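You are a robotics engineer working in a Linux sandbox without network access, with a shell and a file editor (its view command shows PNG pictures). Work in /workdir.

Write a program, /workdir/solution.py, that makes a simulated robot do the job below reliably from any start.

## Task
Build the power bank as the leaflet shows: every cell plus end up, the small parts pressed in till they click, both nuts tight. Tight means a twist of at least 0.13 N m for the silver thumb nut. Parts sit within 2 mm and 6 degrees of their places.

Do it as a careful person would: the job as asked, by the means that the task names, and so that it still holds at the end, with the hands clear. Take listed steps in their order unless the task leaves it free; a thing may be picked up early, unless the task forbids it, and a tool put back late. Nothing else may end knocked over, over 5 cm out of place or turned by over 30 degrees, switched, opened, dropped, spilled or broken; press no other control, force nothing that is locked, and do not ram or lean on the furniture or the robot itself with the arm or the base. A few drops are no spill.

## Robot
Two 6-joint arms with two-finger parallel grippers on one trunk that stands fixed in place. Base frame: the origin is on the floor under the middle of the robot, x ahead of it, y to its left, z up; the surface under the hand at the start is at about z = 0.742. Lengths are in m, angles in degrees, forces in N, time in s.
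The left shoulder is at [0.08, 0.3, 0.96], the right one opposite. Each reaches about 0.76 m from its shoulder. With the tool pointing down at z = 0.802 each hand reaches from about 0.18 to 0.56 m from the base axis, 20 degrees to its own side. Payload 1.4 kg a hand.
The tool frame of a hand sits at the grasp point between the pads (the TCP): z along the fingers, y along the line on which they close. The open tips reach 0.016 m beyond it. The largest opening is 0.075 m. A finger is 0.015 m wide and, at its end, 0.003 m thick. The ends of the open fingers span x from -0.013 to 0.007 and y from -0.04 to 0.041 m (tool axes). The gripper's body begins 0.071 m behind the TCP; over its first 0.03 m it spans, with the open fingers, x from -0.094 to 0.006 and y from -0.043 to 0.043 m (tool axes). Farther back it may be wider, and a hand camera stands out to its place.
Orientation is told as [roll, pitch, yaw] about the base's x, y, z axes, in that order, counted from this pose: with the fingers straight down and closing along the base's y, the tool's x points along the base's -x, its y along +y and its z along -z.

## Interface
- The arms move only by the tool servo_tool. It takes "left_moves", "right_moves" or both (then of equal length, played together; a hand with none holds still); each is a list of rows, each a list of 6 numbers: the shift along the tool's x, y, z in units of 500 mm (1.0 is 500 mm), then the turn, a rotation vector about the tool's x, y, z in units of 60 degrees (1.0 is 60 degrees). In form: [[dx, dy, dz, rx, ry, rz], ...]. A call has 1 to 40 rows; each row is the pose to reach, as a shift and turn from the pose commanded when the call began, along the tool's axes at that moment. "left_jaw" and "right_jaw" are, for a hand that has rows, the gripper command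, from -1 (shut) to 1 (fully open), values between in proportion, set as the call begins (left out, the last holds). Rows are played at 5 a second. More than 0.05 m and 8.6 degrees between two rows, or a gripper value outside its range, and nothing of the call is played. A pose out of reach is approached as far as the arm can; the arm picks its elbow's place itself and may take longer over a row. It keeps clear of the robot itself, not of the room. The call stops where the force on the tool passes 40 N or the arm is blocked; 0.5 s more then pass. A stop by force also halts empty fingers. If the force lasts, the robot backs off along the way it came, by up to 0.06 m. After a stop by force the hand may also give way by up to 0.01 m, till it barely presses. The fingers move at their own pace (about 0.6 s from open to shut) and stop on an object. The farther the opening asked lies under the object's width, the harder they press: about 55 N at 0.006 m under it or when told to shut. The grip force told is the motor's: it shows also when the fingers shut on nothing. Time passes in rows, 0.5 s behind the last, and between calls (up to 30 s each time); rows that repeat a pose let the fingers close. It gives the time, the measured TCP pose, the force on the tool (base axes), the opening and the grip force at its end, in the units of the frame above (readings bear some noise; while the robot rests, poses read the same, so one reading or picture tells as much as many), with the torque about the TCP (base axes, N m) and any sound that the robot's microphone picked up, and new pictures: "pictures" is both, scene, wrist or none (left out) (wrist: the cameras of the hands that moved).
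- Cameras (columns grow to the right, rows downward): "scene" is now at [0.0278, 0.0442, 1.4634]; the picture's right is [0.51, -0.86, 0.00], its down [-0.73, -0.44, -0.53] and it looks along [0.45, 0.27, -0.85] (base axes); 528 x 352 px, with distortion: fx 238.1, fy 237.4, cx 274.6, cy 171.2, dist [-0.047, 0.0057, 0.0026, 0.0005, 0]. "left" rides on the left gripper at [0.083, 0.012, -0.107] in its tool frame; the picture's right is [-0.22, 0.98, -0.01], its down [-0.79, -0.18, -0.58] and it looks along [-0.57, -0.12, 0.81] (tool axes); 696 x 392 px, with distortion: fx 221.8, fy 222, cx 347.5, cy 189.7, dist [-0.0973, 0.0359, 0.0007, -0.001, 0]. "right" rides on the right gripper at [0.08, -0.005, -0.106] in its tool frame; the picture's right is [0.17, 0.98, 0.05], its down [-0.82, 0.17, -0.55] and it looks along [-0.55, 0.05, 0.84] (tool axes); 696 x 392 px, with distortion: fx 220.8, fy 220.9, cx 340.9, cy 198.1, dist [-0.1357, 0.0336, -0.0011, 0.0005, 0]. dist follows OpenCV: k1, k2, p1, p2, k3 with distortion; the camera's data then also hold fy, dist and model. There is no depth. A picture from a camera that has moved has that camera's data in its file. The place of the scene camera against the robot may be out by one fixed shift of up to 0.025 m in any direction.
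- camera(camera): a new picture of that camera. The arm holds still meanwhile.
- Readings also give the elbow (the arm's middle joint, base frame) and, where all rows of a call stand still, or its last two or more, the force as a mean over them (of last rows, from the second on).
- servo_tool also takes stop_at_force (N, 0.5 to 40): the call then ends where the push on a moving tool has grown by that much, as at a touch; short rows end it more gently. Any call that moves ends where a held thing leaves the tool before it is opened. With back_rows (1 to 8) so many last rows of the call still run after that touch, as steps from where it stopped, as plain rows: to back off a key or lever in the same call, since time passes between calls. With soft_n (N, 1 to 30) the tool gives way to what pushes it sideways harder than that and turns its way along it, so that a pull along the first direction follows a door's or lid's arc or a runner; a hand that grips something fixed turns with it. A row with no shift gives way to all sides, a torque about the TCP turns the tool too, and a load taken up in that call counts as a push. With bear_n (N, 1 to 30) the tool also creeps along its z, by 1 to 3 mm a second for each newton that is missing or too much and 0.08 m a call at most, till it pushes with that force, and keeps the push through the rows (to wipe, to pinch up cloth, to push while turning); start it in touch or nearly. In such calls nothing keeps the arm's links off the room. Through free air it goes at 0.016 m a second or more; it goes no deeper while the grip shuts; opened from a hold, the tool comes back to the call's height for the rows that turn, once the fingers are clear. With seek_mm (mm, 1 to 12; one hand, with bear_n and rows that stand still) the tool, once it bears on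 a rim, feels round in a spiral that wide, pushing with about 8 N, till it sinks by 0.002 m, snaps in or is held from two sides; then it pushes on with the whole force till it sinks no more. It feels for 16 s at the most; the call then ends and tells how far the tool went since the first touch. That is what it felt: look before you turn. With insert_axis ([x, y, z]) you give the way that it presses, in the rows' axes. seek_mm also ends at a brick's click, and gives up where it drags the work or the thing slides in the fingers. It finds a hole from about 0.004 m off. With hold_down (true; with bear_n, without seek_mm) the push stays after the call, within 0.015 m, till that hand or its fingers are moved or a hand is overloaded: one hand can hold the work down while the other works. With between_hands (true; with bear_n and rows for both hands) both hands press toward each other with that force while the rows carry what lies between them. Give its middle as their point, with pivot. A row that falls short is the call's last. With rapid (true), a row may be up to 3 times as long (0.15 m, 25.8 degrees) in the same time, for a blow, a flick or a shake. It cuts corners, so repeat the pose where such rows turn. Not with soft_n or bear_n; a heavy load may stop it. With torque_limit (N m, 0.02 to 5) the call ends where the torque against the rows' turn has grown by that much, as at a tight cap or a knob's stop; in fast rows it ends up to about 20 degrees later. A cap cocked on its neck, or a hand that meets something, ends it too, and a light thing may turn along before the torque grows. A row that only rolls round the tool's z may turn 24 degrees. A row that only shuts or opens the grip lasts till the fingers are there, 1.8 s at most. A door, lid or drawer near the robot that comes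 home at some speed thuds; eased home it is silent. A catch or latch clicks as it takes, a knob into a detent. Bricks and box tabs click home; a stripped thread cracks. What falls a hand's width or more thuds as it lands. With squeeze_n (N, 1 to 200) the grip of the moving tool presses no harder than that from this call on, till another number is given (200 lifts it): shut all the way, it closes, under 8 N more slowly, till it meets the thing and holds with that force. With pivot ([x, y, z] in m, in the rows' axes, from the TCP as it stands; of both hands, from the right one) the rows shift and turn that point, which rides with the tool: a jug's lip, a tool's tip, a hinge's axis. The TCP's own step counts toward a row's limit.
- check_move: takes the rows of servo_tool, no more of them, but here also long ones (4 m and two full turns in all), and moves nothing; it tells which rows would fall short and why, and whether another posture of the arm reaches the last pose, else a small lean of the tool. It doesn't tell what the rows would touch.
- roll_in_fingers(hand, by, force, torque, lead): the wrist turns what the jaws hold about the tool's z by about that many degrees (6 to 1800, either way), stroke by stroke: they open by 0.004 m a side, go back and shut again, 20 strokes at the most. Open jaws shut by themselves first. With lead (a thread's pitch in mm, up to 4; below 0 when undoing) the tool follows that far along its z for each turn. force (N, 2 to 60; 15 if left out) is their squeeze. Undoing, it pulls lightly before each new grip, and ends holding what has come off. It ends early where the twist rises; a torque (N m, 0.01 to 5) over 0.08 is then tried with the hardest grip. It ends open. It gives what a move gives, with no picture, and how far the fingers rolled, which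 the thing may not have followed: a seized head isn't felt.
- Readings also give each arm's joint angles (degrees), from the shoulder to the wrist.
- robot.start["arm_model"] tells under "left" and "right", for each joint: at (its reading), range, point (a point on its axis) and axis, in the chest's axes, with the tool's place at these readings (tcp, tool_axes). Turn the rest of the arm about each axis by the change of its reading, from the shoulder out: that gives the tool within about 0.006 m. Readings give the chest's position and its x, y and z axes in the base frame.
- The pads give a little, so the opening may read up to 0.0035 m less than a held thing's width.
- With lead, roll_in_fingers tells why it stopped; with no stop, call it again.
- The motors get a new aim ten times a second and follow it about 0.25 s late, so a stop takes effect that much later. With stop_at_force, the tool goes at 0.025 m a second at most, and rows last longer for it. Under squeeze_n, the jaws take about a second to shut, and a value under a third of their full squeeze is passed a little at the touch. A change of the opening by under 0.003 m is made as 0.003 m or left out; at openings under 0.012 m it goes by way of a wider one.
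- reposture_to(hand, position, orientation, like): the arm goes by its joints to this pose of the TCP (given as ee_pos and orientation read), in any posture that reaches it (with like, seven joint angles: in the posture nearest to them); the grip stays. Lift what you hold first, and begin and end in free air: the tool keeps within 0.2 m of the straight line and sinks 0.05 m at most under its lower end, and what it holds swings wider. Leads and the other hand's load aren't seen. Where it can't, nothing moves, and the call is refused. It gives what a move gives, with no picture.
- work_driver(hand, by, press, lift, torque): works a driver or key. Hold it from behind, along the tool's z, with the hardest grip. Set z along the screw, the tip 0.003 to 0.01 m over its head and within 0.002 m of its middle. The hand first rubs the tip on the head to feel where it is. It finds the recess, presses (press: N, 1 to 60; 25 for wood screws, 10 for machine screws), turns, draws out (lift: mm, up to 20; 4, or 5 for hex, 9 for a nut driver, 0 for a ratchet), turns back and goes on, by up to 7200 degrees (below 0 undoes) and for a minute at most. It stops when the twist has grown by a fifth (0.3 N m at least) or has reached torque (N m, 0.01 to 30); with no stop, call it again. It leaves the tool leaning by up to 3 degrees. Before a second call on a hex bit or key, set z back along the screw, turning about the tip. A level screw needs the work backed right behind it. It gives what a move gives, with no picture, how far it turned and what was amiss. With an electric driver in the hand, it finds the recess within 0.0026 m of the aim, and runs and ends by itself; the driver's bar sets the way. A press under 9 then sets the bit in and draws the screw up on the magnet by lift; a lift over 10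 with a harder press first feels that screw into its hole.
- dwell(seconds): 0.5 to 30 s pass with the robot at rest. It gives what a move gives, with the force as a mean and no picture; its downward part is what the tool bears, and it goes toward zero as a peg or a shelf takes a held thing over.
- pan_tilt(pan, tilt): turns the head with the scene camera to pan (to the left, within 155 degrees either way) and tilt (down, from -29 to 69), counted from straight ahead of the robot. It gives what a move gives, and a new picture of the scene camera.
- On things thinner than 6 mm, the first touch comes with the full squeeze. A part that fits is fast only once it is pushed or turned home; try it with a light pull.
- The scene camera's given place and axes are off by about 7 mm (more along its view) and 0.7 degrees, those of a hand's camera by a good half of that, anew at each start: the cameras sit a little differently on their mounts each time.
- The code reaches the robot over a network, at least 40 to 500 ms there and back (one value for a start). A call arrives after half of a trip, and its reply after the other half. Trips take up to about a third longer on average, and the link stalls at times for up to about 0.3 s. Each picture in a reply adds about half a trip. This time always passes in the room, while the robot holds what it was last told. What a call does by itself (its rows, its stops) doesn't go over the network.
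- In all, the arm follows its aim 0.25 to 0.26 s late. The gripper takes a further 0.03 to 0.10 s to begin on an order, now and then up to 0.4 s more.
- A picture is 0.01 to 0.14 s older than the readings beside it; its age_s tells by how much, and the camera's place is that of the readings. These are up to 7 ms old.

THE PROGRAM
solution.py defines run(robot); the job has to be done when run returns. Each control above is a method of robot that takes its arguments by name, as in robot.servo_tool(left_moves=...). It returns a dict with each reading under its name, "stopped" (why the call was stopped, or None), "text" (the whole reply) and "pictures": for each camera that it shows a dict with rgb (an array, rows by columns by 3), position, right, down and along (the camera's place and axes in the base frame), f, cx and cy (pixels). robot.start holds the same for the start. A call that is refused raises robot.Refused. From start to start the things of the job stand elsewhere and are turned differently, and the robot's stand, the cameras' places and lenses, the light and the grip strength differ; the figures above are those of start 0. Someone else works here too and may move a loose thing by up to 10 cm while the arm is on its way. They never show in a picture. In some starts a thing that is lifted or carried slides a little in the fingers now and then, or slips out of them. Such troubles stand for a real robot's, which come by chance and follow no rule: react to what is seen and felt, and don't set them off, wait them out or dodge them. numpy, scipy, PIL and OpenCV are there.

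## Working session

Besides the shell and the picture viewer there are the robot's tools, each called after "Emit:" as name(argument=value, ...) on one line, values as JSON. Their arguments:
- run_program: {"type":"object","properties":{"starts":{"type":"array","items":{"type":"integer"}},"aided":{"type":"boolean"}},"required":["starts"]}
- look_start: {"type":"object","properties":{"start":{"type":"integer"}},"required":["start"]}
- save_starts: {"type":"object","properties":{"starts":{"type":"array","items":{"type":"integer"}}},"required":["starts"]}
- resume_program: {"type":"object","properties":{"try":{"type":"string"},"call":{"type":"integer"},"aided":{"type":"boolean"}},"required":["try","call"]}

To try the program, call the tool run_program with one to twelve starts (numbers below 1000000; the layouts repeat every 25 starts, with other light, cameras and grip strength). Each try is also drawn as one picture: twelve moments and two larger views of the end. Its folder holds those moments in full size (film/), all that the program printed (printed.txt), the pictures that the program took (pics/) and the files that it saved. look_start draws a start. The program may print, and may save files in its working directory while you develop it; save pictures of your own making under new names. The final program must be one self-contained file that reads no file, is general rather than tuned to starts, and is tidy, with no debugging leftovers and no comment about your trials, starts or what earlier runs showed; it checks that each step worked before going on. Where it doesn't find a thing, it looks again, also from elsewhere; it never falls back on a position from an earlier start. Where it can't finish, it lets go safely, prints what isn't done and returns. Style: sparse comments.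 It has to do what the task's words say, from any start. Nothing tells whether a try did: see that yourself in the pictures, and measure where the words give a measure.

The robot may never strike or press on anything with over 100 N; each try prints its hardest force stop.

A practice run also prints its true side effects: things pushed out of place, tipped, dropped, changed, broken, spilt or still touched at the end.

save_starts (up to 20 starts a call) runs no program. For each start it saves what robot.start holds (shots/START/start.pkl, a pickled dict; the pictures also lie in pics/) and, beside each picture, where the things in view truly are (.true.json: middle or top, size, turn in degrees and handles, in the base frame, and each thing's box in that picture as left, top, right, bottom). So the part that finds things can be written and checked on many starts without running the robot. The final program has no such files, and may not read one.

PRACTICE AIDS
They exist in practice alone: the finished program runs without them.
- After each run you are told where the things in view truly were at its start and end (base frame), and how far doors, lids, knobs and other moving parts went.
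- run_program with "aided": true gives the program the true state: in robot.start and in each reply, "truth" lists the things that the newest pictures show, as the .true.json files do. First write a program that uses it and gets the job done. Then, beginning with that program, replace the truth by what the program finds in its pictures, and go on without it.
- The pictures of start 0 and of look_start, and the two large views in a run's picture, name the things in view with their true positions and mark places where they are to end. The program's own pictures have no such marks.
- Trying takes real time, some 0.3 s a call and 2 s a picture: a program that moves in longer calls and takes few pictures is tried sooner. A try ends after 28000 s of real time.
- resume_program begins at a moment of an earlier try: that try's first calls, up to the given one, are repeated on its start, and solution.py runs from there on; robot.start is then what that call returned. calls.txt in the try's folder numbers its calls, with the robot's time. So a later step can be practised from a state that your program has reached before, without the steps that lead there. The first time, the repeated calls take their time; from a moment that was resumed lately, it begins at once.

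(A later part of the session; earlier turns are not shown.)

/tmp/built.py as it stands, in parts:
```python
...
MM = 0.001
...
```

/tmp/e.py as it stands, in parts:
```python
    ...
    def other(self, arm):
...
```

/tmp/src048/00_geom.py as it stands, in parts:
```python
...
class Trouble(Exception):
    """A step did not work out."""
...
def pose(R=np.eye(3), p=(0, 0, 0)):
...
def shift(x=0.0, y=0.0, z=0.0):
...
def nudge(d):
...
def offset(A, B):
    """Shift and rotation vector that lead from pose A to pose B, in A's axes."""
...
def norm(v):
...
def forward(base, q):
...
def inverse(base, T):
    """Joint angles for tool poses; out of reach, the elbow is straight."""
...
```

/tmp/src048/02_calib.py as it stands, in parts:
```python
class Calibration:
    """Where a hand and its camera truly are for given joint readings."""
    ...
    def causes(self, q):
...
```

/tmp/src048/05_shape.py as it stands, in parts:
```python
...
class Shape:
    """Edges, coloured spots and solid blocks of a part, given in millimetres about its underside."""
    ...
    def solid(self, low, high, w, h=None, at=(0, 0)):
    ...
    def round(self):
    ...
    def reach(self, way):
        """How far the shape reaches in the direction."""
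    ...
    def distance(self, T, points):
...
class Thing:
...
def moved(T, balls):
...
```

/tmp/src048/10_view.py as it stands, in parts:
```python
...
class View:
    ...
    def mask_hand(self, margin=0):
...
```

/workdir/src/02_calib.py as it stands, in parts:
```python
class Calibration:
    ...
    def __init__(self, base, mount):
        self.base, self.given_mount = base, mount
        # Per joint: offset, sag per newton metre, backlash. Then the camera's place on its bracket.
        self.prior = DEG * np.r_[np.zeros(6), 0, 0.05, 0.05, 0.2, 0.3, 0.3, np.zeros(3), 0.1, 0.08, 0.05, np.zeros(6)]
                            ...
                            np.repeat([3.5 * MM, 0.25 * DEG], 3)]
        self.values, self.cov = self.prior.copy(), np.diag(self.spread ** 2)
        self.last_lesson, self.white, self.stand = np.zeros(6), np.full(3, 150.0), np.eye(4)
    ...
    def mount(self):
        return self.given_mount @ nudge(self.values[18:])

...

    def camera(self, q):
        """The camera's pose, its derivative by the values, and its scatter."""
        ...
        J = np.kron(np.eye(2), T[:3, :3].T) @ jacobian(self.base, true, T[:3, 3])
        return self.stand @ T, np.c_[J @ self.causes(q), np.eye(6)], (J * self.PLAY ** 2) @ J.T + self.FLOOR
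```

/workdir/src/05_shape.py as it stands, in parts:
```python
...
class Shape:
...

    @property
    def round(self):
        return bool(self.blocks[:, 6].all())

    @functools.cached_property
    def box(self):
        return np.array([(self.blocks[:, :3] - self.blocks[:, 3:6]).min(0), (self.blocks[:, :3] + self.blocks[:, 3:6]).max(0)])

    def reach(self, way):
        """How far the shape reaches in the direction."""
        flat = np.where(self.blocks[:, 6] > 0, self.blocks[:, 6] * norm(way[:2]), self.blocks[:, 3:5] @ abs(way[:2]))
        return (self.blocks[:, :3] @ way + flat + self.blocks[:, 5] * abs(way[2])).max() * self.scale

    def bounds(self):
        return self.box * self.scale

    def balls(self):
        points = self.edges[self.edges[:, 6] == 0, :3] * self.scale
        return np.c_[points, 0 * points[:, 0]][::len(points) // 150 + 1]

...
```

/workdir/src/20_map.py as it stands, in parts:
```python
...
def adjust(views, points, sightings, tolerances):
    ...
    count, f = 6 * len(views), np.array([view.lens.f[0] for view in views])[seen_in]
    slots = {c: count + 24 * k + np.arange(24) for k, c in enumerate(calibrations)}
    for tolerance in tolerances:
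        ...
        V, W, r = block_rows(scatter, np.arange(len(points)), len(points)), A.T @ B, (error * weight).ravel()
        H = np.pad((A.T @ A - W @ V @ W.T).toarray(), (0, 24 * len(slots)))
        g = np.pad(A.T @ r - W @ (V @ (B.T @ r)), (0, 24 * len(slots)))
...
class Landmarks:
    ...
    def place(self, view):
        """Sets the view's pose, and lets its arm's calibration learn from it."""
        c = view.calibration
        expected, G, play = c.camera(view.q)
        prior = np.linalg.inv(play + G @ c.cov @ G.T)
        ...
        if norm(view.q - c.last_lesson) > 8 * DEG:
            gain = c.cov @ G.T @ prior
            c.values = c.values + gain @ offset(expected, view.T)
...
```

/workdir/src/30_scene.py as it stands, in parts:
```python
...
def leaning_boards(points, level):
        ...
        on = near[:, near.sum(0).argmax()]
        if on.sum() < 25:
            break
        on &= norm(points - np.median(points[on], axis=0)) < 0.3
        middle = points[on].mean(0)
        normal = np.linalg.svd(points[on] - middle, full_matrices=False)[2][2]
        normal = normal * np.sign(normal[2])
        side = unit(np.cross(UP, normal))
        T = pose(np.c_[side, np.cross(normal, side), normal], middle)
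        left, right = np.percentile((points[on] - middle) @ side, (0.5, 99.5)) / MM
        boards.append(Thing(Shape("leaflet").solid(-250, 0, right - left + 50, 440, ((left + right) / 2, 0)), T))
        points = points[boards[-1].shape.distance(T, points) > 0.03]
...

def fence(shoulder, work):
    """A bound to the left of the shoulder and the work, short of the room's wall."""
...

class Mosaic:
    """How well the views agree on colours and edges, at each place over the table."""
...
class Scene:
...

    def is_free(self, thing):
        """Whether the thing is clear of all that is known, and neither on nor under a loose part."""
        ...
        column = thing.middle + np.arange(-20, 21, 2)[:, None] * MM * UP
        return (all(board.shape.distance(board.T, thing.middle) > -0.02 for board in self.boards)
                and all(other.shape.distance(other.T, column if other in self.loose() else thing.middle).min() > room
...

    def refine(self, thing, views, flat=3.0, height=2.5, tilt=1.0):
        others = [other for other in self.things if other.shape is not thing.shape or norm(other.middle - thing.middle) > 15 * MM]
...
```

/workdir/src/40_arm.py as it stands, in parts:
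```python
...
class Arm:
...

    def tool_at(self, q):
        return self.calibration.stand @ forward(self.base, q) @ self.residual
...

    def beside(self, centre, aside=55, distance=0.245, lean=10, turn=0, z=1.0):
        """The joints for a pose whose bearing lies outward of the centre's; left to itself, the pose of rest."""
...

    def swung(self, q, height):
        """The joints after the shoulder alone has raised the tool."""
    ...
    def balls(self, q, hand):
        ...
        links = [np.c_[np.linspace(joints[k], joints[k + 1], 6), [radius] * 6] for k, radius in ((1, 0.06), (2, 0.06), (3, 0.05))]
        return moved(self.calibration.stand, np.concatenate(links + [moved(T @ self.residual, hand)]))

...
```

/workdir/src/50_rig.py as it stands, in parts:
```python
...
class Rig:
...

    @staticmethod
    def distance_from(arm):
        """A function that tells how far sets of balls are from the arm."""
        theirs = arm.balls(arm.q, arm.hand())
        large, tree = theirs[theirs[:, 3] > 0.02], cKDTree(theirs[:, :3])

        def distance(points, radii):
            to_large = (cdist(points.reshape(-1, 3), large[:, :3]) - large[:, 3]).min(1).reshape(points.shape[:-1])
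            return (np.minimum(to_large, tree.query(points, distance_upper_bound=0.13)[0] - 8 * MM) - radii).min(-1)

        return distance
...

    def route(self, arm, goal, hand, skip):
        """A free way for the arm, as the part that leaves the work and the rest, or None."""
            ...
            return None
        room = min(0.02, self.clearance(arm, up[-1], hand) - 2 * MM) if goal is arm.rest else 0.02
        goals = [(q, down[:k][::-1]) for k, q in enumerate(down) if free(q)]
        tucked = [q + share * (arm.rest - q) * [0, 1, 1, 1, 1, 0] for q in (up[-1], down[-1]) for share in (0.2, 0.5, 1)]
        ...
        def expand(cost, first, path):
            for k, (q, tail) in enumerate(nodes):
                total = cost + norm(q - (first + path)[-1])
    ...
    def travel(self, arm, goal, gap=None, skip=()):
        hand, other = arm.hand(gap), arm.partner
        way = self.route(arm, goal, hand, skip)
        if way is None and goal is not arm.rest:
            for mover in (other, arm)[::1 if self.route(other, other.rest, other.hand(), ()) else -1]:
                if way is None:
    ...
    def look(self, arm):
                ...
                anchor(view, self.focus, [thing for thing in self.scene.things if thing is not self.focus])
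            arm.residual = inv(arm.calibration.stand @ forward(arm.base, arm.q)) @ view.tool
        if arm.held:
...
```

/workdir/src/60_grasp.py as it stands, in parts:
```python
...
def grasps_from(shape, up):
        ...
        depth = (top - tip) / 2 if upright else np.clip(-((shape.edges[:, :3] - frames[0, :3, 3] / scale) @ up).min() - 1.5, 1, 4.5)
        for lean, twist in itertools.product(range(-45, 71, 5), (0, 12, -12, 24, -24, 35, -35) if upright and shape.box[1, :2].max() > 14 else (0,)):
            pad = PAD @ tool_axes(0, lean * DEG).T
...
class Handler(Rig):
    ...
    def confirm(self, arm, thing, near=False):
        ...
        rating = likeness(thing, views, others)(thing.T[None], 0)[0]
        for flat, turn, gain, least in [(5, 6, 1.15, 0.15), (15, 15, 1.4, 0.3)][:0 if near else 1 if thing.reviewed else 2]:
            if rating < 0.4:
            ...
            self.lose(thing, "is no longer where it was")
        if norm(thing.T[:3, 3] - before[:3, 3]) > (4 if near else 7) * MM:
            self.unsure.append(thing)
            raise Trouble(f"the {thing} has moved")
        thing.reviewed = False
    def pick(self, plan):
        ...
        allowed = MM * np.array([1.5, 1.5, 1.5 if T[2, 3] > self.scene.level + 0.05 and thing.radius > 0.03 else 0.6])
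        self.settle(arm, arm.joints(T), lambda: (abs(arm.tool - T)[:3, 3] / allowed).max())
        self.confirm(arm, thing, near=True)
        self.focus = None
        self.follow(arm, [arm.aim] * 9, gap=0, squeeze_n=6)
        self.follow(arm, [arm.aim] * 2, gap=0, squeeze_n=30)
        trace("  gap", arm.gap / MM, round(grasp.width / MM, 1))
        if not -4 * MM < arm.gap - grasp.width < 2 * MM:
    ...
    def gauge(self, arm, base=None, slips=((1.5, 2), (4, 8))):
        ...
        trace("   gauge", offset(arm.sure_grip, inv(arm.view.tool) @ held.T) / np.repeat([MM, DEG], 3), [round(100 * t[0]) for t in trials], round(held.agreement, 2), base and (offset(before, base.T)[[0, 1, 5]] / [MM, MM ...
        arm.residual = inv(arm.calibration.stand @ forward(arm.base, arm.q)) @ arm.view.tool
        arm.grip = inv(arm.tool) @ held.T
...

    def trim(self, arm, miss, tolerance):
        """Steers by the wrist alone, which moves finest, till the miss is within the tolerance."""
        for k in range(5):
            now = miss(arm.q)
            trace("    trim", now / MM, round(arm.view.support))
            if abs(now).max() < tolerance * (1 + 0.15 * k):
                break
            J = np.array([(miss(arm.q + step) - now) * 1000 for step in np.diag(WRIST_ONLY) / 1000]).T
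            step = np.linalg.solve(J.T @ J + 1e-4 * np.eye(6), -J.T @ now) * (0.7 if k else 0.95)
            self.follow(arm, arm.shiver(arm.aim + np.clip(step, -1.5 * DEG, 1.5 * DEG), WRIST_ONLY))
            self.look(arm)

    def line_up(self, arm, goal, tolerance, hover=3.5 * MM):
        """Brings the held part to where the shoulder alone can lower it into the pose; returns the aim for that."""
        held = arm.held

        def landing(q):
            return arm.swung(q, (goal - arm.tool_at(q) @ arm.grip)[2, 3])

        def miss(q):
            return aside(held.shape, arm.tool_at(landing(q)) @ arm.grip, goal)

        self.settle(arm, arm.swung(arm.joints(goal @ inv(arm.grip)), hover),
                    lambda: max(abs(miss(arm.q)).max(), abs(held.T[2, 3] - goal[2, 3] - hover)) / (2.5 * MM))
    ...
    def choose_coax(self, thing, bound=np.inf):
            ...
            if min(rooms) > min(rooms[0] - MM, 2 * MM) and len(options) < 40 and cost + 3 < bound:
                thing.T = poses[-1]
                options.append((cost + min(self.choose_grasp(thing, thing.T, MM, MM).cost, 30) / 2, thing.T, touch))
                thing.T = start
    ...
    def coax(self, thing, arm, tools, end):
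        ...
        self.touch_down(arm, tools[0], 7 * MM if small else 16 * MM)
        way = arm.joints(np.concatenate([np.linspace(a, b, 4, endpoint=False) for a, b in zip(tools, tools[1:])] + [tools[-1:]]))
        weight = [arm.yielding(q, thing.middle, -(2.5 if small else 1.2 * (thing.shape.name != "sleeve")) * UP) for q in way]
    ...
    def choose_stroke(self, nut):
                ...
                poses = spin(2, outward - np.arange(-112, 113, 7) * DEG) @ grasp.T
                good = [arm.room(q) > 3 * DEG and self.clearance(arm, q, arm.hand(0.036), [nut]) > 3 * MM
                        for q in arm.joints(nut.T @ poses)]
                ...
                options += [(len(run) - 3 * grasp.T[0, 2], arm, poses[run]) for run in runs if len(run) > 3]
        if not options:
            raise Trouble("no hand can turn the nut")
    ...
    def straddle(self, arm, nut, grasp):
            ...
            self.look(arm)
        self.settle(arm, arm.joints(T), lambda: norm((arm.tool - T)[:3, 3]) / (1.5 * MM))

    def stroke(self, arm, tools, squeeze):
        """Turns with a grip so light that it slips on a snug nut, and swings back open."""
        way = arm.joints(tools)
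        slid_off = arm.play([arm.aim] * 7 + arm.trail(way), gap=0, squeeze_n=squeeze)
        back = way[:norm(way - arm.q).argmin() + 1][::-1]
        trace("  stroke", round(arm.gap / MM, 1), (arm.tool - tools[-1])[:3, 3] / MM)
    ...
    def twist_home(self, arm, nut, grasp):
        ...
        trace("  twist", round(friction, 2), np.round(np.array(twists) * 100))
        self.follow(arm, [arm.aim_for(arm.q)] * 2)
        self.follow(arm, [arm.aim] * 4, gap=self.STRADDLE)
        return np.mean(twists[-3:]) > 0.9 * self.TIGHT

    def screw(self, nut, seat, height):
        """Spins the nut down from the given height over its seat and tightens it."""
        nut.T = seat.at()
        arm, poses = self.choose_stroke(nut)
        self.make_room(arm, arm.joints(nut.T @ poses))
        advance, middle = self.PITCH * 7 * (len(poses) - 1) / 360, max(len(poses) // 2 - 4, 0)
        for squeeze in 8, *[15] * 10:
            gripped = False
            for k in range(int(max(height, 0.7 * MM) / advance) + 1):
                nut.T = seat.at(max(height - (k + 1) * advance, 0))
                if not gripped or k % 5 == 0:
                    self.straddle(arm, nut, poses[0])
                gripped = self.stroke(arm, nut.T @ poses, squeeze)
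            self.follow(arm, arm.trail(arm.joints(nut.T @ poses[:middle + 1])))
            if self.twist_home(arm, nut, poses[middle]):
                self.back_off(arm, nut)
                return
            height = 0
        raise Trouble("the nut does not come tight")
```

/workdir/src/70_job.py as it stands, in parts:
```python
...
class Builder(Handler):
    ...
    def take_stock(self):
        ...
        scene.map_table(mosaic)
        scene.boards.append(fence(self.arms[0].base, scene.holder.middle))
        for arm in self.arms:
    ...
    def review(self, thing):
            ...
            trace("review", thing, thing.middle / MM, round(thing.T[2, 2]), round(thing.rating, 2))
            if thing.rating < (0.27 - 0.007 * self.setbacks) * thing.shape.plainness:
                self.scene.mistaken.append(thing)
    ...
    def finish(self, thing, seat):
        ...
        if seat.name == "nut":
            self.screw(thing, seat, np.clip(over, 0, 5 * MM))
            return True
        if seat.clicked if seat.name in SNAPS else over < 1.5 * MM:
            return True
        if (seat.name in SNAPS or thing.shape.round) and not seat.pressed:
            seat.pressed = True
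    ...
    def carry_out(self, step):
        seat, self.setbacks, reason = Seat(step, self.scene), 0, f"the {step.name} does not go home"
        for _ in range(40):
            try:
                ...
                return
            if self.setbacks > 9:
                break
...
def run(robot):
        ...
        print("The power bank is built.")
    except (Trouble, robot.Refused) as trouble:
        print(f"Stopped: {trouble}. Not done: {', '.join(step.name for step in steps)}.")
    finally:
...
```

```bash
cd /workdir; grep -n "def state" -A14 dev/go.py; python - <<'E'
import sys;sys.path.insert(0,'dev')
from ed import *
# calibration
span('''        # Per joint: offset, sag''','''        self.values, self.cov = self.prior.copy()''','''        # Per joint: offset, sag per newton metre, backlash. Then the camera's place on its bracket, and the drifts.
        self.prior = DEG * np.r_[np.zeros(6), 0, 0.05, 0.05, 0.2, 0.3, 0.3, np.zeros(3), 0.1, 0.08, 0.05, np.zeros(15)]
        self.spread = np.r_[DEG * np.r_[np.full(6, 3.0), np.repeat([0.03, 0.2], 3), np.repeat([0.01, 0.1], 3)],
                            np.repeat([3.5 * MM, 0.25 * DEG, 5 * MM, 4 * MM, 5 * MM], 3)]
''')
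sub('''nudge(self.values[18:])''','''nudge(self.values[18:24])''')
sub('''    def camera(self, q):''','''    @staticmethod
    def stretch(q):
        slight, strong = (np.maximum(bend - q[..., 2], 0) / (bend - 15 * DEG) for bend in (70 * DEG, 45 * DEG))
        return np.stack([slight, strong, slight * (abs(q[..., 0]) - 0.4)], -1)

    def drift(self, q):
        """How far the hand strays as the elbow straightens."""
        return self.stretch(q) @ self.values[24:].reshape(3, 3)

    def camera(self, q):''')
sub('''        return self.stand @ T, np.c_[J @ self.causes(q), np.eye(6)], (J * self.PLAY ** 2) @ J.T + self.FLOOR''',
'''        G = np.c_[J @ self.causes(q), np.eye(6), np.kron(self.stretch(q), np.eye(6, 3) @ T[:3, :3].T)]
        return shift(*self.drift(q)) @ self.stand @ T, G, (J * self.PLAY ** 2) @ J.T + self.FLOOR''')
sub('''    slots = {c: count + 24 * k + np.arange(24) for k, c in enumerate(calibrations)}''','''    more = sum(len(c.values) for c in calibrations)
    slots = dict(zip(calibrations, np.split(count + np.arange(more), len(calibrations))))''')
sub('(0, 24 * len(slots))','(0, more)',2)
span('''        c = view.calibration
        expected, G, play''','''            gain = c.cov''','''        def surprise():
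            return offset(expected, view.T) @ prior @ offset(expected, view.T)

        c = view.calibration
        expected, G, play = c.camera(view.q)
        prior = np.linalg.inv(play + G @ c.cov @ G.T)
        best = self.resect(view, expected, prior, 2)
        if best[0] < 40 or surprise() > 25:
            wide = self.resect(view, expected, prior / 25, 9 if best[0] < 40 else 2)
            best = wide if wide[0] > max(1.07 * best[0] + 0.5, 5) else best
        view.support, view.T, view.cov = best
        if norm(view.q - c.last_lesson) > 8 * DEG and surprise() < 25:
''')
# arm
span('''    def tool_at(self, q):''','''    def beside(''','''    @property
    def stand(self):
        return shift(*self.calibration.drift(self.reading)) @ self.calibration.stand

    def locate(self):
        self.residual = inv(self.stand @ forward(self.base, self.q)) @ self.view.tool

    def tool_at(self, q):
        return self.stand @ forward(self.base, q) @ self.residual

    def joints(self, T):
        return inverse(self.base, inv(self.stand) @ T @ inv(self.residual))

    def way(self, tools):
        """Joint angles for poses that the tool is to pass without a look, allowing for its drift."""
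        drift = self.calibration.drift
        return self.joints(pose(p=drift(self.reading) - drift(self.reading + self.joints(tools) - self.q)) @ tools)

''')
sub('''moved(self.calibration.stand, np.concatenate(links''','''moved(self.stand, np.concatenate(links''')
sub('''            arm.residual = inv(arm.calibration.stand @ forward(arm.base, arm.q)) @ view.tool''','''            arm.locate()''')
sub('''        arm.residual = inv(arm.calibration.stand @ forward(arm.base, arm.q)) @ arm.view.tool''','''        arm.locate()''')
sub('''    def swung(self, q, height):''','''    def wrist_step(self, miss):
        """The small step of the wrist that best cancels the miss, a function of the joints."""
        q = self.q
        J = np.array([(miss(q + step) - miss(q)) * 1000 for step in np.diag(WRIST_ONLY) / 1000]).T
        return np.linalg.solve(J.T @ J + 1e-4 * np.eye(6), -J.T @ miss(q))

    def swung(self, q, height):''')
span('''    def trim(self''','''    def line_up(''','''    def trim(self, arm, miss, tolerance):
        """Steers by the wrist alone, which moves finest, till the miss is within the tolerance."""
        for k in range(5):
            now, step = miss(arm.q), arm.wrist_step(miss)
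            trace("    trim", now[:4] / MM, round(arm.view.support))
            if abs(now).max() < tolerance * (1 + 0.15 * k) or abs(miss(arm.q + step) - now).max() < tolerance / 2:
                break
            self.follow(arm, arm.shiver(arm.aim + np.clip(step * (0.7 if k else 0.95), -1.5 * DEG, 1.5 * DEG), WRIST_ONLY))
            self.look(arm)

    def steer(self, arm, thing, T, allowed):
        """Brings the open hand to a pose about the thing, within what is allowed along the base's axes."""
        def miss(q):
            return MM * np.r_[(arm.tool_at(q) - T)[:3, 3] / allowed, offset(T, arm.tool_at(q))[3:] / (2 * DEG)]

        self.settle(arm, arm.joints(T), lambda: abs(miss(arm.q + arm.wrist_step(miss))).max() / MM)
        self.trim(arm, miss, MM)
        if abs(miss(arm.q)).max() > (3 + 0.5 * self.setbacks) * MM:
            self.back_off(arm, thing)
            self.unsure += self.scene.neighbours(thing)
            raise Trouble(f"the hand does not get to the {thing}")

''')
sub('''        self.settle(arm, arm.joints(T), lambda: (abs(arm.tool - T)[:3, 3] / allowed).max())''','''        self.steer(arm, thing, T, allowed)''')
sub('''        self.settle(arm, arm.joints(T), lambda: norm((arm.tool - T)[:3, 3]) / (1.5 * MM))''','''        self.steer(arm, nut, T, 1.1 * MM)''')
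sub('''        self.follow(arm, [arm.aim] * 9, gap=0, squeeze_n=6)
        self.follow(arm, [arm.aim] * 2, gap=0, squeeze_n=30)
''','''        for rows, squeeze in (9, 6), (3, 30):
            arm.play([arm.aim] * rows, gap=0, squeeze_n=squeeze)
''')
sub('''if upright and shape.box[1, :2].max() > 14 else (0,)):''','''if twistable else (0,)):''')
sub('''        for lean, twist in itertools.product(''','''        twistable = upright and shape.box[1, :2].max() > max(14, 0.6 * width)
        for lean, twist in itertools.product(''')
# confirm
sub('''        for flat, turn, gain, least in [(5, 6, 1.15, 0.15), (15, 15, 1.4, 0.3)][:0 if near else 1 if thing.reviewed else 2]:''',
'''        placed = arm.view.support > 40
        searches = 0 if near or thing.reviewed and placed else 1 if thing.reviewed else 2
        for flat, turn, gain, least in [(5, 6, 1.15, 0.15), (15, 15, 1.4, 0.3)][:searches]:''')
sub('''> (4 if near else 7) * MM:''','''> (4 if near or placed else 7) * MM:''')
# scene
sub('''    def is_free(self, thing):''','''    def neighbours(self, thing):
        return [t for t in self.loose() if t is not thing and t.shape.distance(t.T, thing.middle) < thing.radius + 0.015]

    def is_real(self, thing):
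        """Whether the thing is neither a picture on a leaflet nor one that is known already."""
        afloat = thing.radius < 0.025 and thing.T[2, 3] - thing.shape.reach(-thing.T[2, :3]) > self.level + 3 * MM
        return (all(board.shape.distance(board.T, thing.middle - (0.05 if afloat else 0.028) * board.T[:3, 2]) > -0.025
                    for board in self.boards)
                and all(norm(t.middle - thing.middle) > 0.01 for t in self.named(thing.shape.name) if t is not thing))

    def is_free(self, thing):''')
span('''        return (all(board.shape.distance(board.T, thing.middle) > -0.02''','''    def refine(''','''        return self.is_real(thing) and all(
            other.shape.distance(other.T, column if other in self.loose() else thing.middle).min() > room
            and norm(other.middle - thing.middle) > 8 * MM for other in self.things if other is not thing)

''')
sub('''            if thing.rating < (0.27 - 0.007 * self.setbacks) * thing.shape.plainness:''','''            if thing.rating < (0.27 - 0.007 * self.setbacks) * thing.shape.plainness or not self.scene.is_real(thing):''')
sub('''        normal = normal * np.sign(normal[2])
''','''        normal = normal * np.sign(normal[2])
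        if abs(normal[2] - 0.5) > 0.3:
            points = points[~on]
            continue
''')
sub('''        if on.sum() < 25:
            break
        on &= norm(points - np.median(points[on], axis=0)) < 0.3
''','''        on &= norm(points - np.median(points[on], axis=0)) < 0.3
        if on.sum() < 25:
            break
''')
span('''def fence(''','''class Mosaic''','''def fence(holder):
    """A bound short of the wall at the left end of the bench."""
    return Thing(Shape("wall").solid(-50, 750, 200, 1400, (-640, 0)), holder.T)


''')
sub('''fence(self.arms[0].base, scene.holder.middle)''','''fence(scene.holder)''')
# routes
sub('''    def route(self, arm, goal, hand, skip):''','''    def route(self, arm, goal, hand, skip, tight=False):''')
sub('''        room = min(0.02, self.clearance(arm, up[-1], hand) - 2 * MM) if goal is arm.rest else 0.02
''','''        room = min(0.02, self.clearance(arm, up[-1], hand) - 2 * MM) if goal is arm.rest else 8 * MM if tight else 0.02
''')
sub('''                    way = self.route(arm, goal, hand, skip)
''','''                    way = self.route(arm, goal, hand, skip)
            way = way or self.route(arm, goal, hand, skip, tight=True)
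''')
# coax
sub('''        self.unsure.append(thing)
        self.touch_down(''','''        self.unsure += [thing, *self.scene.neighbours(thing)]
        self.touch_down(''')
sub('''        way = arm.joints(np.concatenate([np.linspace(a, b, 4''','''        way = arm.way(np.concatenate([np.linspace(a, b, 4''')
sub('''                thing.T = poses[-1]
''','''                thing.T, cost = poses[-1], cost + RANDOM.uniform(0, min(0.4 * self.setbacks ** 2, 3))
''')
# nuts
sub('''        way = arm.joints(tools)
''','''        way = arm.way(tools)
''')
sub('''gap=0, squeeze_n=squeeze)
        back =''','''gap=0, squeeze_n=squeeze) or arm.gap < 15 * MM
        back =''')
span('''                good = [arm.room(q) > 3 * DEG''','''        if not options:''','''                joints = arm.joints(nut.T @ poses)
                free = [arm.room(q) > 3 * DEG and self.clearance(arm, q, arm.hand(self.STRADDLE), [nut]) > 3 * MM for q in joints]
                for good, cost in (free, 9), (free & (joints[:, 2] > 45 * DEG), 0):
                    runs = [list(run) for fine, run in itertools.groupby(range(len(poses)), good.__getitem__) if fine]
                    cost += 3 * grasp.T[0, 2] + RANDOM.uniform(0, 3 * self.setbacks)
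                    options += [(len(run) - cost, arm, poses[run]) for run in runs if len(run) > 3]
''')
span('''    def screw(self''',None,'''    def screw(self, nut, seat, height):
        """Spins the nut down from the given height over its seat, and tells whether it came tight."""
        nut.T = seat.at()
        arm, poses = self.choose_stroke(nut)
        self.make_room(arm, arm.joints(nut.T @ poses))
        advance, middle = self.PITCH * 7 * (len(poses) - 1) / 360, max(len(poses) // 2 - 4, 0)
        misses, tight = 0, False
        for squeeze in 8, *[15] * 6:
            for k in range(int(max(height, 0.7 * MM) / advance) + 1):
                nut.T = seat.at(max(height - (k + 1) * advance, 0))
                if misses or k % 5 == 0:
                    self.straddle(arm, nut, poses[0])
                misses = 0 if self.stroke(arm, nut.T @ poses, squeeze) else misses + 1
                if misses > 3:
                    break
            self.follow(arm, arm.trail(arm.way(nut.T @ poses[:middle + 1])))
            height, tight = 0, self.twist_home(arm, nut, poses[middle])
            if tight or misses > 3:
                break
        self.back_off(arm, nut)
        return tight
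''')
sub('''            self.screw(thing, seat, np.clip(over, 0, 5 * MM))
            return True
        if seat.clicked if''','''            if self.screw(thing, seat, np.clip(over, 0, 5 * MM)):
                return True
            self.setbacks += 3
            self.inspect(thing, seat)
        elif seat.clicked if''')
sub('''        if (seat.name in SNAPS or thing.shape.round) and not seat.pressed:''','''        elif (seat.name in SNAPS or thing.shape.round) and not seat.pressed:''')
sub('for _ in range(40):','for _ in range(60):')
sub('self.setbacks > 9','self.setbacks > 12')
E
grep -c STOP runs/048_start2{11,13,14,17,22}/trace.txt; grep -h "stroke\|twist" runs/048_start217/trace.txt | sed -E 's/ +/ /g' | awk '{printf "%s ", ($2=="stroke")? $3 : "\n"$0"\n"}' | cut -c1-200
```

```text
18:def state(f,robot=None):
19-    return restore(f.replace('/workdir/runs/','').replace('.pkl',''),robot,Dev)
20-class Cap(Exception): pass
21-def run(robot,upto=18,more=99,job=None,cap=5200):
22-    Dev.cap=cap+robot.start['time']
23-    robot=Rec(robot);f=open('trace.txt','w');os.makedirs('st',exist_ok=True)
24-    env.trace=lambda *a:print(robot.n,*a,file=f,flush=True)
25-    try:
26-        if robot.start['time']>1:
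27-            I=[json.loads(l) for l in open('/workdir/runs/index.txt')];p,k=min(I,key=lambda i:norm(np.subtract(i[1],key(robot.start))))
28-            env.trace('RESUME',p,norm(np.subtract(k,key(robot.start))));b=state(p,robot);S=env.Seat
29-            def once(*a): env.Seat=S;return b.seat
30-            if any(a.held for a in b.arms): env.Seat=once
31-        else: b=Dev(robot);b.take_stock();trim(0)
32-        try:
runs/048_start211/trace.txt:1
runs/048_start213/trace.txt:1
runs/048_start214/trace.txt:1
runs/048_start217/trace.txt:2
runs/048_start222/trace.txt:2
17.5 17.1 17.1 17.1 17.1 17.1 17.1 17.1 17.1 17.1 17.1 
984 twist 0.02 [ 0. 0. 1. 6. -3. 4. 2. 4. 4. 4. 0. 3. 6. 3. 2. 0. 2. 4.]
 18.2 0.0 
1026 twist 0.03 [ 0. 0. 8. 4. -3. -8. 3. 6. 16. 15. 17. 17. 21. 24. 25.]
 17.5 17.5 17.5 
1152 twist 0.01 [0. 0. 5. 6. 6. 5. 6. 4. 8. 1. 7. 5. 3. 5. 5. 5. 4. 4.]
 17.5 17.5 
1190 twist 0.01 [0. 0. 6. 0. 6. 1. 8. 4. 3. 4. 2. 3. 6. 7. 4. 6. 4. 4.]
 17.5 17.5 
1232 twist 0.02 [ 0. 0. 4. 1. -1. 2. 4. 3. 1. 8. 4. 5. 2. -1. 5. 6. 5. 5.]
 17.5 17.5 
1272 twist 0.03 [ 0. 0. 6. 4. 2. 4. 1. 1. 3. 1. 1. 1. 8. -0. 6. 4. -0. 7.]
 17.5 17.5 
1306 twist 0.03 [ 0. 0. 11. 11. 17. 14. 13. 23. 24. 21.]
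 
```

```bash
cd /workdir; python - <<'E'
import sys;sys.path.insert(0,'dev')
from ed import *
sub('for squeeze in 8, *[15] * 6:','for squeeze in 8, *[15] * 10:')
sub('(-640, 0)), holder.T)','(640 * np.sign(holder.T[1, 0]), 0)), holder.T)')
sub('''        self.follow(arm, [arm.aim_for(arm.q)] * 2)
        self.follow(arm, [arm.aim] * 4, gap=self.STRADDLE)
        return np.mean(twists[-3:]) > 0.9 * self.TIGHT''','''        tight = arm.gap > 15 * MM and np.mean(twists[-3:]) > 0.9 * self.TIGHT
        self.follow(arm, [arm.aim_for(arm.q)] * 2)
        self.follow(arm, [arm.aim] * 4, gap=self.STRADDLE)
        return tight''')
sub('for k, (q, tail) in enumerate(nodes):','for k, (q, _) in enumerate(nodes):')
sub('''    except (Trouble, robot.Refused) as trouble:
        print(''','''    except Exception as trouble:
        print(''')
s=open('dev/go.py').read()
s=s.replace('''    return restore(f.replace('/workdir/runs/','').replace('.pkl',''),robot,Dev)''','''    b=restore(f.replace('/workdir/runs/','').replace('.pkl',''),robot,Dev)
    for a in b.arms:
        c=a.calibration
        if len(c.values)==24:
            n=Calibration(c.base,c.given_mount);n.cov[:24,:24]=c.cov;c.cov,c.prior,c.spread,c.values=n.cov,n.prior,n.spread,np.r_[c.values,np.zeros(9)]
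            b.scene.boards=[x for x in b.scene.boards if .3<x.T[2,2]<.7]+[fence(b.scene.holder)]
    return b''')
open('dev/go.py','w').write(s)
E
python dev/build.py; cat dev/fake.py; sed -n 32,60p dev/go.py
```

```text
unread attr agreement
unread attr seen
2661 lines; longest 153 
from env import *
class Fake:
    """kinematic stand-in for smoke tests"""
    class Refused(Exception): pass
    def __init__(s): s.n=0;s.truth=[];s.rows=0
    def bind(s,b):
        s.b=b;s.cmd={a.side:a.command for a in b.arms};s.gap={a.side:a.gap for a in b.arms};return b
    def tr(s,k): return ''
    def reply(s,text=''):
        r={'text':text,'heard':text,'stopped':None};s.n+=1
        for a in s.b.arms:
            q=inverse(a.base,s.cmd[a.side])-a.bias;T=forward(a.base,q);k=-a.outward
            j=q*[k,1,1,1,k,k]+[0,0,0,0,np.pi/2,0]
            r.update({a.side+'_joint angles':np.insert(j,2,0)/DEG,a.side+'_orientation':Rotation.from_matrix(T[:3,:3]*[-1,1,-1]).as_euler('xyz',degrees=True),a.side+'_ee_pos':T[:3,3],
               a.side+'_finger_gap':s.gap[a.side],a.side+'_force':[0,0,0],a.side+'_ft_torque':[0,0,0]})
        return r
    def servo_tool(s,**kw):
        for a in s.b.arms:
            rows=kw.get(a.side+'_moves')
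            if rows:
                assert len(rows)<=40;s.rows+=len(rows)
                s.cmd[a.side]=s.cmd[a.side]@nudge(np.array(rows[-1])*np.repeat([.5,60*DEG],3))
                if a.side+'_jaw' in kw:
                    g=(kw[a.side+'_jaw']+1)*.0375
                    if g==0 and s.gap[a.side]>0:
                        P=apply(a.tool,PAD[::7]);ys=np.arange(0,.037,.00025)
                        g=max([2*ys[k].max() for t in s.b.scene.things if t.shape.name in PARTS and norm(t.middle-a.tool[:3,3])<t.radius+.02 for k in [t.shape.distance(t.T,P[:,None]+ys[:,None]*a.tool[:3,1]).min(0)<0] if k.any()]+[0])
                    s.gap[a.side]=g and (getattr(s,'width',g) if kw[a.side+'_jaw']==-1 else g)
        return s.reply('click')
    def camera(s,camera):
        a=s.b.arms[camera=='right'];L=a.lens;r=s.reply()
        r['pictures']={camera:dict(rgb=np.full((L.size[1],L.size[0],3),128,np.uint8),f=L.f[0],fy=L.f[1],cx=L.centre[0],cy=L.centre[1],dist=L.dist)};return r
def begin(robot,state,cls=None):
    from rec import Rec
    fake=robot is None;robot=Fake() if fake else Rec(robot);b=restore(state,robot,cls or Builder)
    for v in b.scene.views: v.__dict__.pop('colours',0)
    if fake: robot.bind(b)
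    return robot,b
        if robot.start['time']>1:
            I=[json.loads(l) for l in open('/workdir/runs/index.txt')];p,k=min(I,key=lambda i:norm(np.subtract(i[1],key(robot.start))))
            env.trace('RESUME',p,norm(np.subtract(k,key(robot.start))));b=state(p,robot);S=env.Seat
            def once(*a): env.Seat=S;return b.seat
            if any(a.held for a in b.arms): env.Seat=once
        else: b=Dev(robot);b.take_stock();trim(0)
        try:
            st=STEPS[0]
            if job: job(b);more=0
            for st in STEPS[len(b.scene.stack)-1:upto][:more]: b.carry_out(st)
            print('built',len(b.scene.stack)-1)
        except Trouble as e: print('FAIL',len(b.scene.stack)-1,st.name,e)
        except Cap as e: print('CAP',e)
        b.withdraw()
    except Exception: print(traceback.format_exc()[-700:]);env.trace(traceback.format_exc())
    robot.camera(camera='scene');env.trace('END',round(robot.last['time']))
```

```bash
cd /workdir; cat > /tmp/smoke.py <<'E'
from rv import *
import fake
def mk(run,call):
    r=fake.Fake();t=Try(run);b=state(f'{t.dir}/st/{max(m for m in t.marks if m<=call)}.pkl',r);r.bind(b);b.__class__=Builder;b.setbacks=0
    b.confirm=lambda *a,**k:None;b.gauge=lambda *a,**k:None
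    return r,b
loud('plan','coax','make way','miss','trim','gap','twist','shunt')
r,b=mk('048.206',933)
try: b.fetch(Seat(STEPS[13],b.scene))
except Trouble as e: print('T',e)
r,b=mk('048.204',470)
try: b.fetch(Seat(STEPS[7],b.scene))
except Trouble as e: print('T',e)
r,b=mk('048.217',950);s=Seat(STEPS[14],b.scene);n=next(filter(s.holds,b.scene.loose('nut')));loud('twist','stroke');r.width=.018
a,p=b.choose_stroke(n);print(a.side,len(p),(a.joints(n.T@p)[:,2]/DEG).round())
loud('x');print(b.screw(n,s,.002),r.n)
E
dev/r < /tmp/smoke.py 2>&1 | cut -c1-170 & dev/r <<'E' > /tmp/o2.txt 2>&1
import pickle
t=Try('048.209');b0=t.state(0)
class R: start=dict(t.L[min(t.L)],pictures=None)
views=[]
for a in b0.arms: a.calibration=Calibration(a.base,a.calibration.given_mount)
for n in t.pics(0,t.marks[0]):
    d=t.L[n];a=next(a for a in b0.arms if a.side in d['pictures']);p=dict(d['pictures'][a.side]);p['rgb']=cv2.imread(p['file'])[...,::-1].copy();a.read(d);views.append(View(p,a.calibration,a.reading,a.gap))
s=Scene(views);print(len(views),len(s.landmarks.points),len(b0.scene.landmarks.points),s.boards,[(a.calibration.values[24:]/MM).round(1) for a in b0.arms])
b=t.state(1210)
for n in t.pics(1210,1650):
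    d=t.L[n];a=next(a for a in b.arms if a.side in d['pictures']);a.read(d);e=a.calibration.camera(a.reading)[0];v=t.view(b,n)
    if a.reading[2]<50*DEG: print(f'{n}{a.side[0]} q{a.reading[2]/DEG:.0f} e{norm((e-v.T)[:3,3])/MM:.0f} s{v.support:.0f}',end=' | ')
E
wait; cut -c1-1500 /tmp/o2.txt
```

```text
plan top plate [642.66 103.46 764.88] None inf None
shunt top plate left 9.0 [340.   -40.   750.36] 1.0
   miss [0.54 0.86 0.31] 0.4 0
    trim [ 0.36  0.57  0.52 -0.06] 0
  gap 52.0 50.1
plan green cell [498.54 357.88 755.86] None inf None
shunt green cell left 3.6 [401.55  44.16 756.73] -0.0
   miss [2.1  0.3  0.13] 0.3 0
    trim [ 1.4   0.2   0.22 -0.08] 0
    trim [0.1  0.01 0.29 0.  ] 0
  gap 18.0 18.2
right 33 [56. 58. 59. 61. 62. 63. 65. 66. 67. 68. 69. 70. 70. 71. 71. 71. 71. 71. 71. 71. 70. 69. 69. 68. 67. 66. 64. 63. 62. 60. 59. 57. 56.]
False 1306
20 1179 1119 [leaflet, leaflet] [array([ 1. , -0.5, -0.5,  0. ,  0. ,  0. , -5.8,  1.5,  2.6]), array([-18.6,   3.3,  -2.9,   0. ,   0. ,   0. ,  10.2,  -5.6,   3.3])]
1256r q28 e15 s36 | 1258r q16 e18 s51 | 1260r q20 e18 s0 | 1262r q24 e17 s30 | 1264r q26 e16 s23 | 1266r q27 e27 s1 | 1268r q24 e4 s2 | 1281r q29 e13 s30 | 1283r q19 e19 s40 | 1285r q16 e18 s50 | 1287r q24 e20 s1 | 1289r q25 e19 s1 | 1291r q24 e34 s1 | 1293r q28 e17 s1 | 1302r q27 e8 s1 | 1304r q29 e20 s1 | 1306r q31 e25 s1 | 1308r q29 e25 s1 | 1310r q31 e7 s1 | 1316r q30 e4 s1 | 1318r q32 e22 s1 | 1320r q31 e18 s1 | 1322r q30 e20 s1 | 1324r q31 e6 s1 | 1337r q49 e7 s251 | 1339r q47 e6 s242 | 1366r q20 e20 s0 | 1368r q22 e21 s0 | 1370r q23 e5 s1 | 1372r q24 e28 s1 | 1374r q24 e23 s1 | 1376r q26 e36 s1 | 1378r q27 e30 s1 | 1386r q28 e16 s52 | 1388r q20 e20 s0 | 1390r q18 e20 s44 | 1392r q19 e21 s0 | 1394r q24 e19 s21 | 1396r q24 e8 s1 | 1398r q24 e9 s1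 | 1407r q49 e3 s256 | 1409r q49 e4 s255 | 1411r q48 e4 s251 | 1438r q19 e17 s29 | 1440r q25 e19 s1 | 1442r q28 e13 s23 | 1444r q29 e13 s22 | 1446r q27 e24 s1 | 1448r q25 e15 s24 | 1450r q27 e13 s24 | 1459r q18 e16 s49 | 1461r q20 e18 s39 | 1463r q22 e15 s24 | 1465r q24 e10 s1 | 1467r q23 e16 s31 | 1469r q25 e16 s25 | 1471r q26 e15 s24 | 1476r q50 e4 s275 | 1478r q48 e5 s245 | 1480r q47 e5 s240 | 1482r q47 e5 s238 | 1509r q19 e17 s37 | 1511r q28 e8 s1 | 1513r q31 e12 s27 | 1515r q30 e14 s25 | 1517r q32 e13 s24 | 1519r q31 e12 s27 | 1521r q30 e13 s24 | 1533r q46 e6 s236 | 1535r q46 e6 s219 | 1537r q46 e6 s238 | 1539r q45 e5 s242 | 1566r q20 e16 s34 | 1568r q23 e17 s47 | 1570r q23 e20 s1 | 1572r q26 e35 s1 | 1574r q23 e17 s26 | 157
```

```bash
cd /workdir; dev/r <<'E' 2>&1 | cut -c1-1300
t=Try('048.209');b0=t.state(0)
for a in b0.arms: a.calibration=Calibration(a.base,a.calibration.given_mount)
def V(n):
    d=t.L[n];a=next(a for a in b0.arms if a.side in d['pictures']);p=dict(d['pictures'][a.side]);p['rgb']=cv2.imread(p['file'])[...,::-1].copy();a.read(d);return a,View(p,a.calibration,a.reading,a.gap)
s=Scene([V(n)[1] for n in t.pics(0,t.marks[0])]);S=[]
for n in t.pics(t.marks[0]+1,1400):
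    a,v=V(n);v.mask_hand(2);e,G,play=a.calibration.camera(a.reading);P=np.linalg.inv(play+G@a.calibration.cov@G.T);s.landmarks.place(v);m=offset(e,v.T);S.append((a.side=='right',m@P@m,norm(m[:3])/MM,v.support))
    if a.reading[2]<45*DEG and a.side=='right': print(f'{n} q{a.reading[2]/DEG:.0f} e{norm((e-v.T)[:3,3])/MM:.0f} m{m@P@m:.0f} s{v.support:.0f}',end=' | ')
S=np.array(S);print()
for k in 0,1: print(np.percentile(S[(S[:,0]==k)&(S[:,3]>30),1:3],(50,75,90,97),axis=0).T.round(1),(b0.arms[k].calibration.values[24:]/MM).round())
E
```

```text
541 q39 e8 m49 s167 | 545 q39 e8 m49 s170 | 547 q30 e12 m62 s13 | 558 q28 e11 m139 s60 | 571 q40 e8 m36 s6 | 573 q42 e9 m59 s7 | 576 q42 e9 m57 s11 | 913 q44 e8 m56 s29 | 1256 q28 e8 m47 s38 | 1258 q16 e9 m47 s57 | 1260 q20 e11 m66 s45 | 1262 q24 e12 m68 s32 | 1264 q26 e11 m47 s25 | 1266 q27 e12 m57 s21 | 1268 q24 e12 m66 s27 | 1281 q29 e9 m37 s34 | 1283 q19 e11 m70 s44 | 1285 q16 e9 m35 s53 | 1287 q24 e13 m63 s27 | 1289 q25 e14 m67 s21 | 1291 q24 e13 m52 s22 | 1293 q28 e12 m49 s13 | 1302 q27 e10 m66 s40 | 1304 q29 e10 m53 s25 | 1306 q31 e13 m55 s22 | 1308 q29 e11 m45 s22 | 1310 q31 e11 m53 s20 | 1316 q30 e12 m44 s24 | 1318 q32 e12 m43 s21 | 1320 q31 e11 m39 s21 | 1322 q30 e13 m61 s21 | 1324 q31 e11 m45 s21 | 1366 q20 e9 m39 s40 | 1368 q22 e10 m63 s41 | 1370 q23 e12 m39 s26 | 1372 q24 e14 m65 s17 | 1374 q24 e12 m56 s22 | 1376 q26 e13 m56 s22 | 1378 q27 e11 m45 s20 | 1386 q28 e7 m44 s55 | 1388 q20 e10 m57 s42 | 1390 q18 e9 m50 s46 | 1392 q19 e11 m73 s40 | 1394 q24 e11 m56 s27 | 1396 q24 e11 m64 s29 | 1398 q24 e10 m62 s32 | 
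[[ 2.7  4.1  6.7 10.7]
 [ 1.   1.4  1.7  2.3]] [  3.  -1.  -3.   5.   3.  -1. -15.   2.   2.]
[[15.6 26.8 52.4 69.4]
 [ 2.3  4.3  5.8  9.4]] [-22.   6.  -5.   0.   0.   0.  12.  -6.   3.]
```

```bash
cd /workdir; python - <<'E'
import sys;sys.path.insert(0,'dev')
from ed import *
span('''        if norm(view.q - c.last_lesson) > 8 * DEG and surprise() < 25:''',None,'''        if norm(view.q - c.last_lesson) > 8 * DEG and view.support > 20:
            gain = c.cov @ G.T @ np.linalg.inv(G @ c.cov @ G.T + (play + view.cov) * max(surprise() / 12, 1))
            c.values = c.values + gain @ offset(expected, view.T)
            c.cov, c.last_lesson = c.cov - gain @ G @ c.cov, view.q
''')
E
cat > /tmp/cal.py <<'E'
t=Try(RUN);b0=t.state(0)
for a in b0.arms: a.calibration=Calibration(a.base,a.calibration.given_mount)
def V(n):
    d=t.L[n];a=next(a for a in b0.arms if a.side in d['pictures']);p=dict(d['pictures'][a.side]);p['rgb']=cv2.imread(p['file'])[...,::-1].copy();a.read(d);return a,View(p,a.calibration,a.reading,a.gap)
s=Scene([V(n)[1] for n in t.pics(0,t.marks[0])]);S=[]
for n in t.pics(t.marks[0]+1,1330):
    a,v=V(n);v.mask_hand(2);e,G,play=a.calibration.camera(a.reading);P=np.linalg.inv(play+G@a.calibration.cov@G.T);s.landmarks.place(v);m=offset(e,v.T);S.append((a.side=='right',m@P@m,norm(m[:3])/MM,v.support))
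    if a.reading[2]<42*DEG and a.side=='right': print(f'{n} q{a.reading[2]/DEG:.0f} e{norm((e-v.T)[:3,3])/MM:.0f} m{m@P@m:.0f} s{v.support:.0f}',end=' | ')
S=np.array(S);print()
for k in 0,1: print(np.percentile(S[(S[:,0]==k)&(S[:,3]>30),1:3],(50,75,90,97),axis=0).T.round(1).tolist(),(b0.arms[k].calibration.values[24:]/MM).round())
E
(echo "RUN='048.209'"; cat /tmp/cal.py) | dev/r > /tmp/o1.txt 2>&1 & (echo "RUN='048.223'"; cat /tmp/cal.py) | dev/r > /tmp/o2.txt 2>&1; wait; cut -c1-700 /tmp/o1.txt /tmp/o2.txt
```

```text
541 q39 e7 m36 s172 | 545 q39 e6 m32 s173 | 547 q30 e8 m65 s14 | 558 q28 e6 m120 s60 | 571 q40 e4 m14 s6 | 576 q42 e5 m31 s12 | 1256 q28 e7 m39 s38 | 1258 q16 e5 m42 s57 | 1260 q20 e7 m63 s48 | 1262 q24 e8 m69 s32 | 1264 q26 e7 m52 s25 | 1266 q27 e7 m60 s21 | 1268 q24 e8 m68 s26 | 1281 q29 e5 m35 s34 | 1283 q19 e6 m62 s46 | 1285 q16 e4 m22 s51 | 1287 q24 e7 m66 s26 | 1289 q25 e8 m59 s22 | 1291 q24 e7 m55 s22 | 1293 q28 e7 m50 s13 | 1302 q27 e5 m49 s41 | 1304 q29 e6 m41 s25 | 1306 q31 e7 m60 s22 | 1308 q29 e6 m42 s21 | 1310 q31 e6 m50 s20 | 1316 q30 e7 m44 s24 | 1318 q32 e7 m42 s21 | 1320 q31 e6 m37 s21 | 1322 q30 e7 m57 s21 | 1324 q31 e6 m38 s21 | 
[[2.6, 4.2, 6.6, 10.8], [1.1, 1.3, 1.7, 2.2]] [  3.  -1.  -3.   4.   3.  -1. -13.   3.   3.]
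[[11.2, 18.8, 35.0, 51.3], [1.7, 3.2, 4.3, 6.2]] [-23.   7.  -6.  -2.   4.  -4.  12.  -8.   2.]
59 q32 e3 m3 s57 | 577 q40 e2 m3 s137 | 580 q41 e2 m4 s179 | 602 q38 e2 m2 s104 | 604 q41 e1 m2 s71 | 606 q40 e1 m3 s65 | 608 q42 e1 m3 s73 | 610 q41 e1 m2 s65 | 612 q40 e1 m2 s64 | 614 q42 e1 m2 s66 | 617 q42 e1 m2 s69 | 765 q39 e1 m2 s206 | 767 q39 e1 m1 s205 | 809 q36 e2 m9 s214 | 828 q36 e1 m5 s213 | 1135 q37 e1 m3 s79 | 1261 q41 e1 m6 s241 | 1273 q34 e2 m3 s130 | 1277 q34 e1 m3 s127 | 
[[2.6, 4.4, 8.1, 26.9], [0.9, 1.4, 1.9, 3.8]] [ -0.  -0.   1. -11.  -2.  -6.   5.  -1.   3.]
[[3.4, 4.7, 7.0, 8.4], [1.1, 1.5, 2.0, 2.3]] [ 3. -0.  1. -2.  1.  1. -3.  3.  0.]
```

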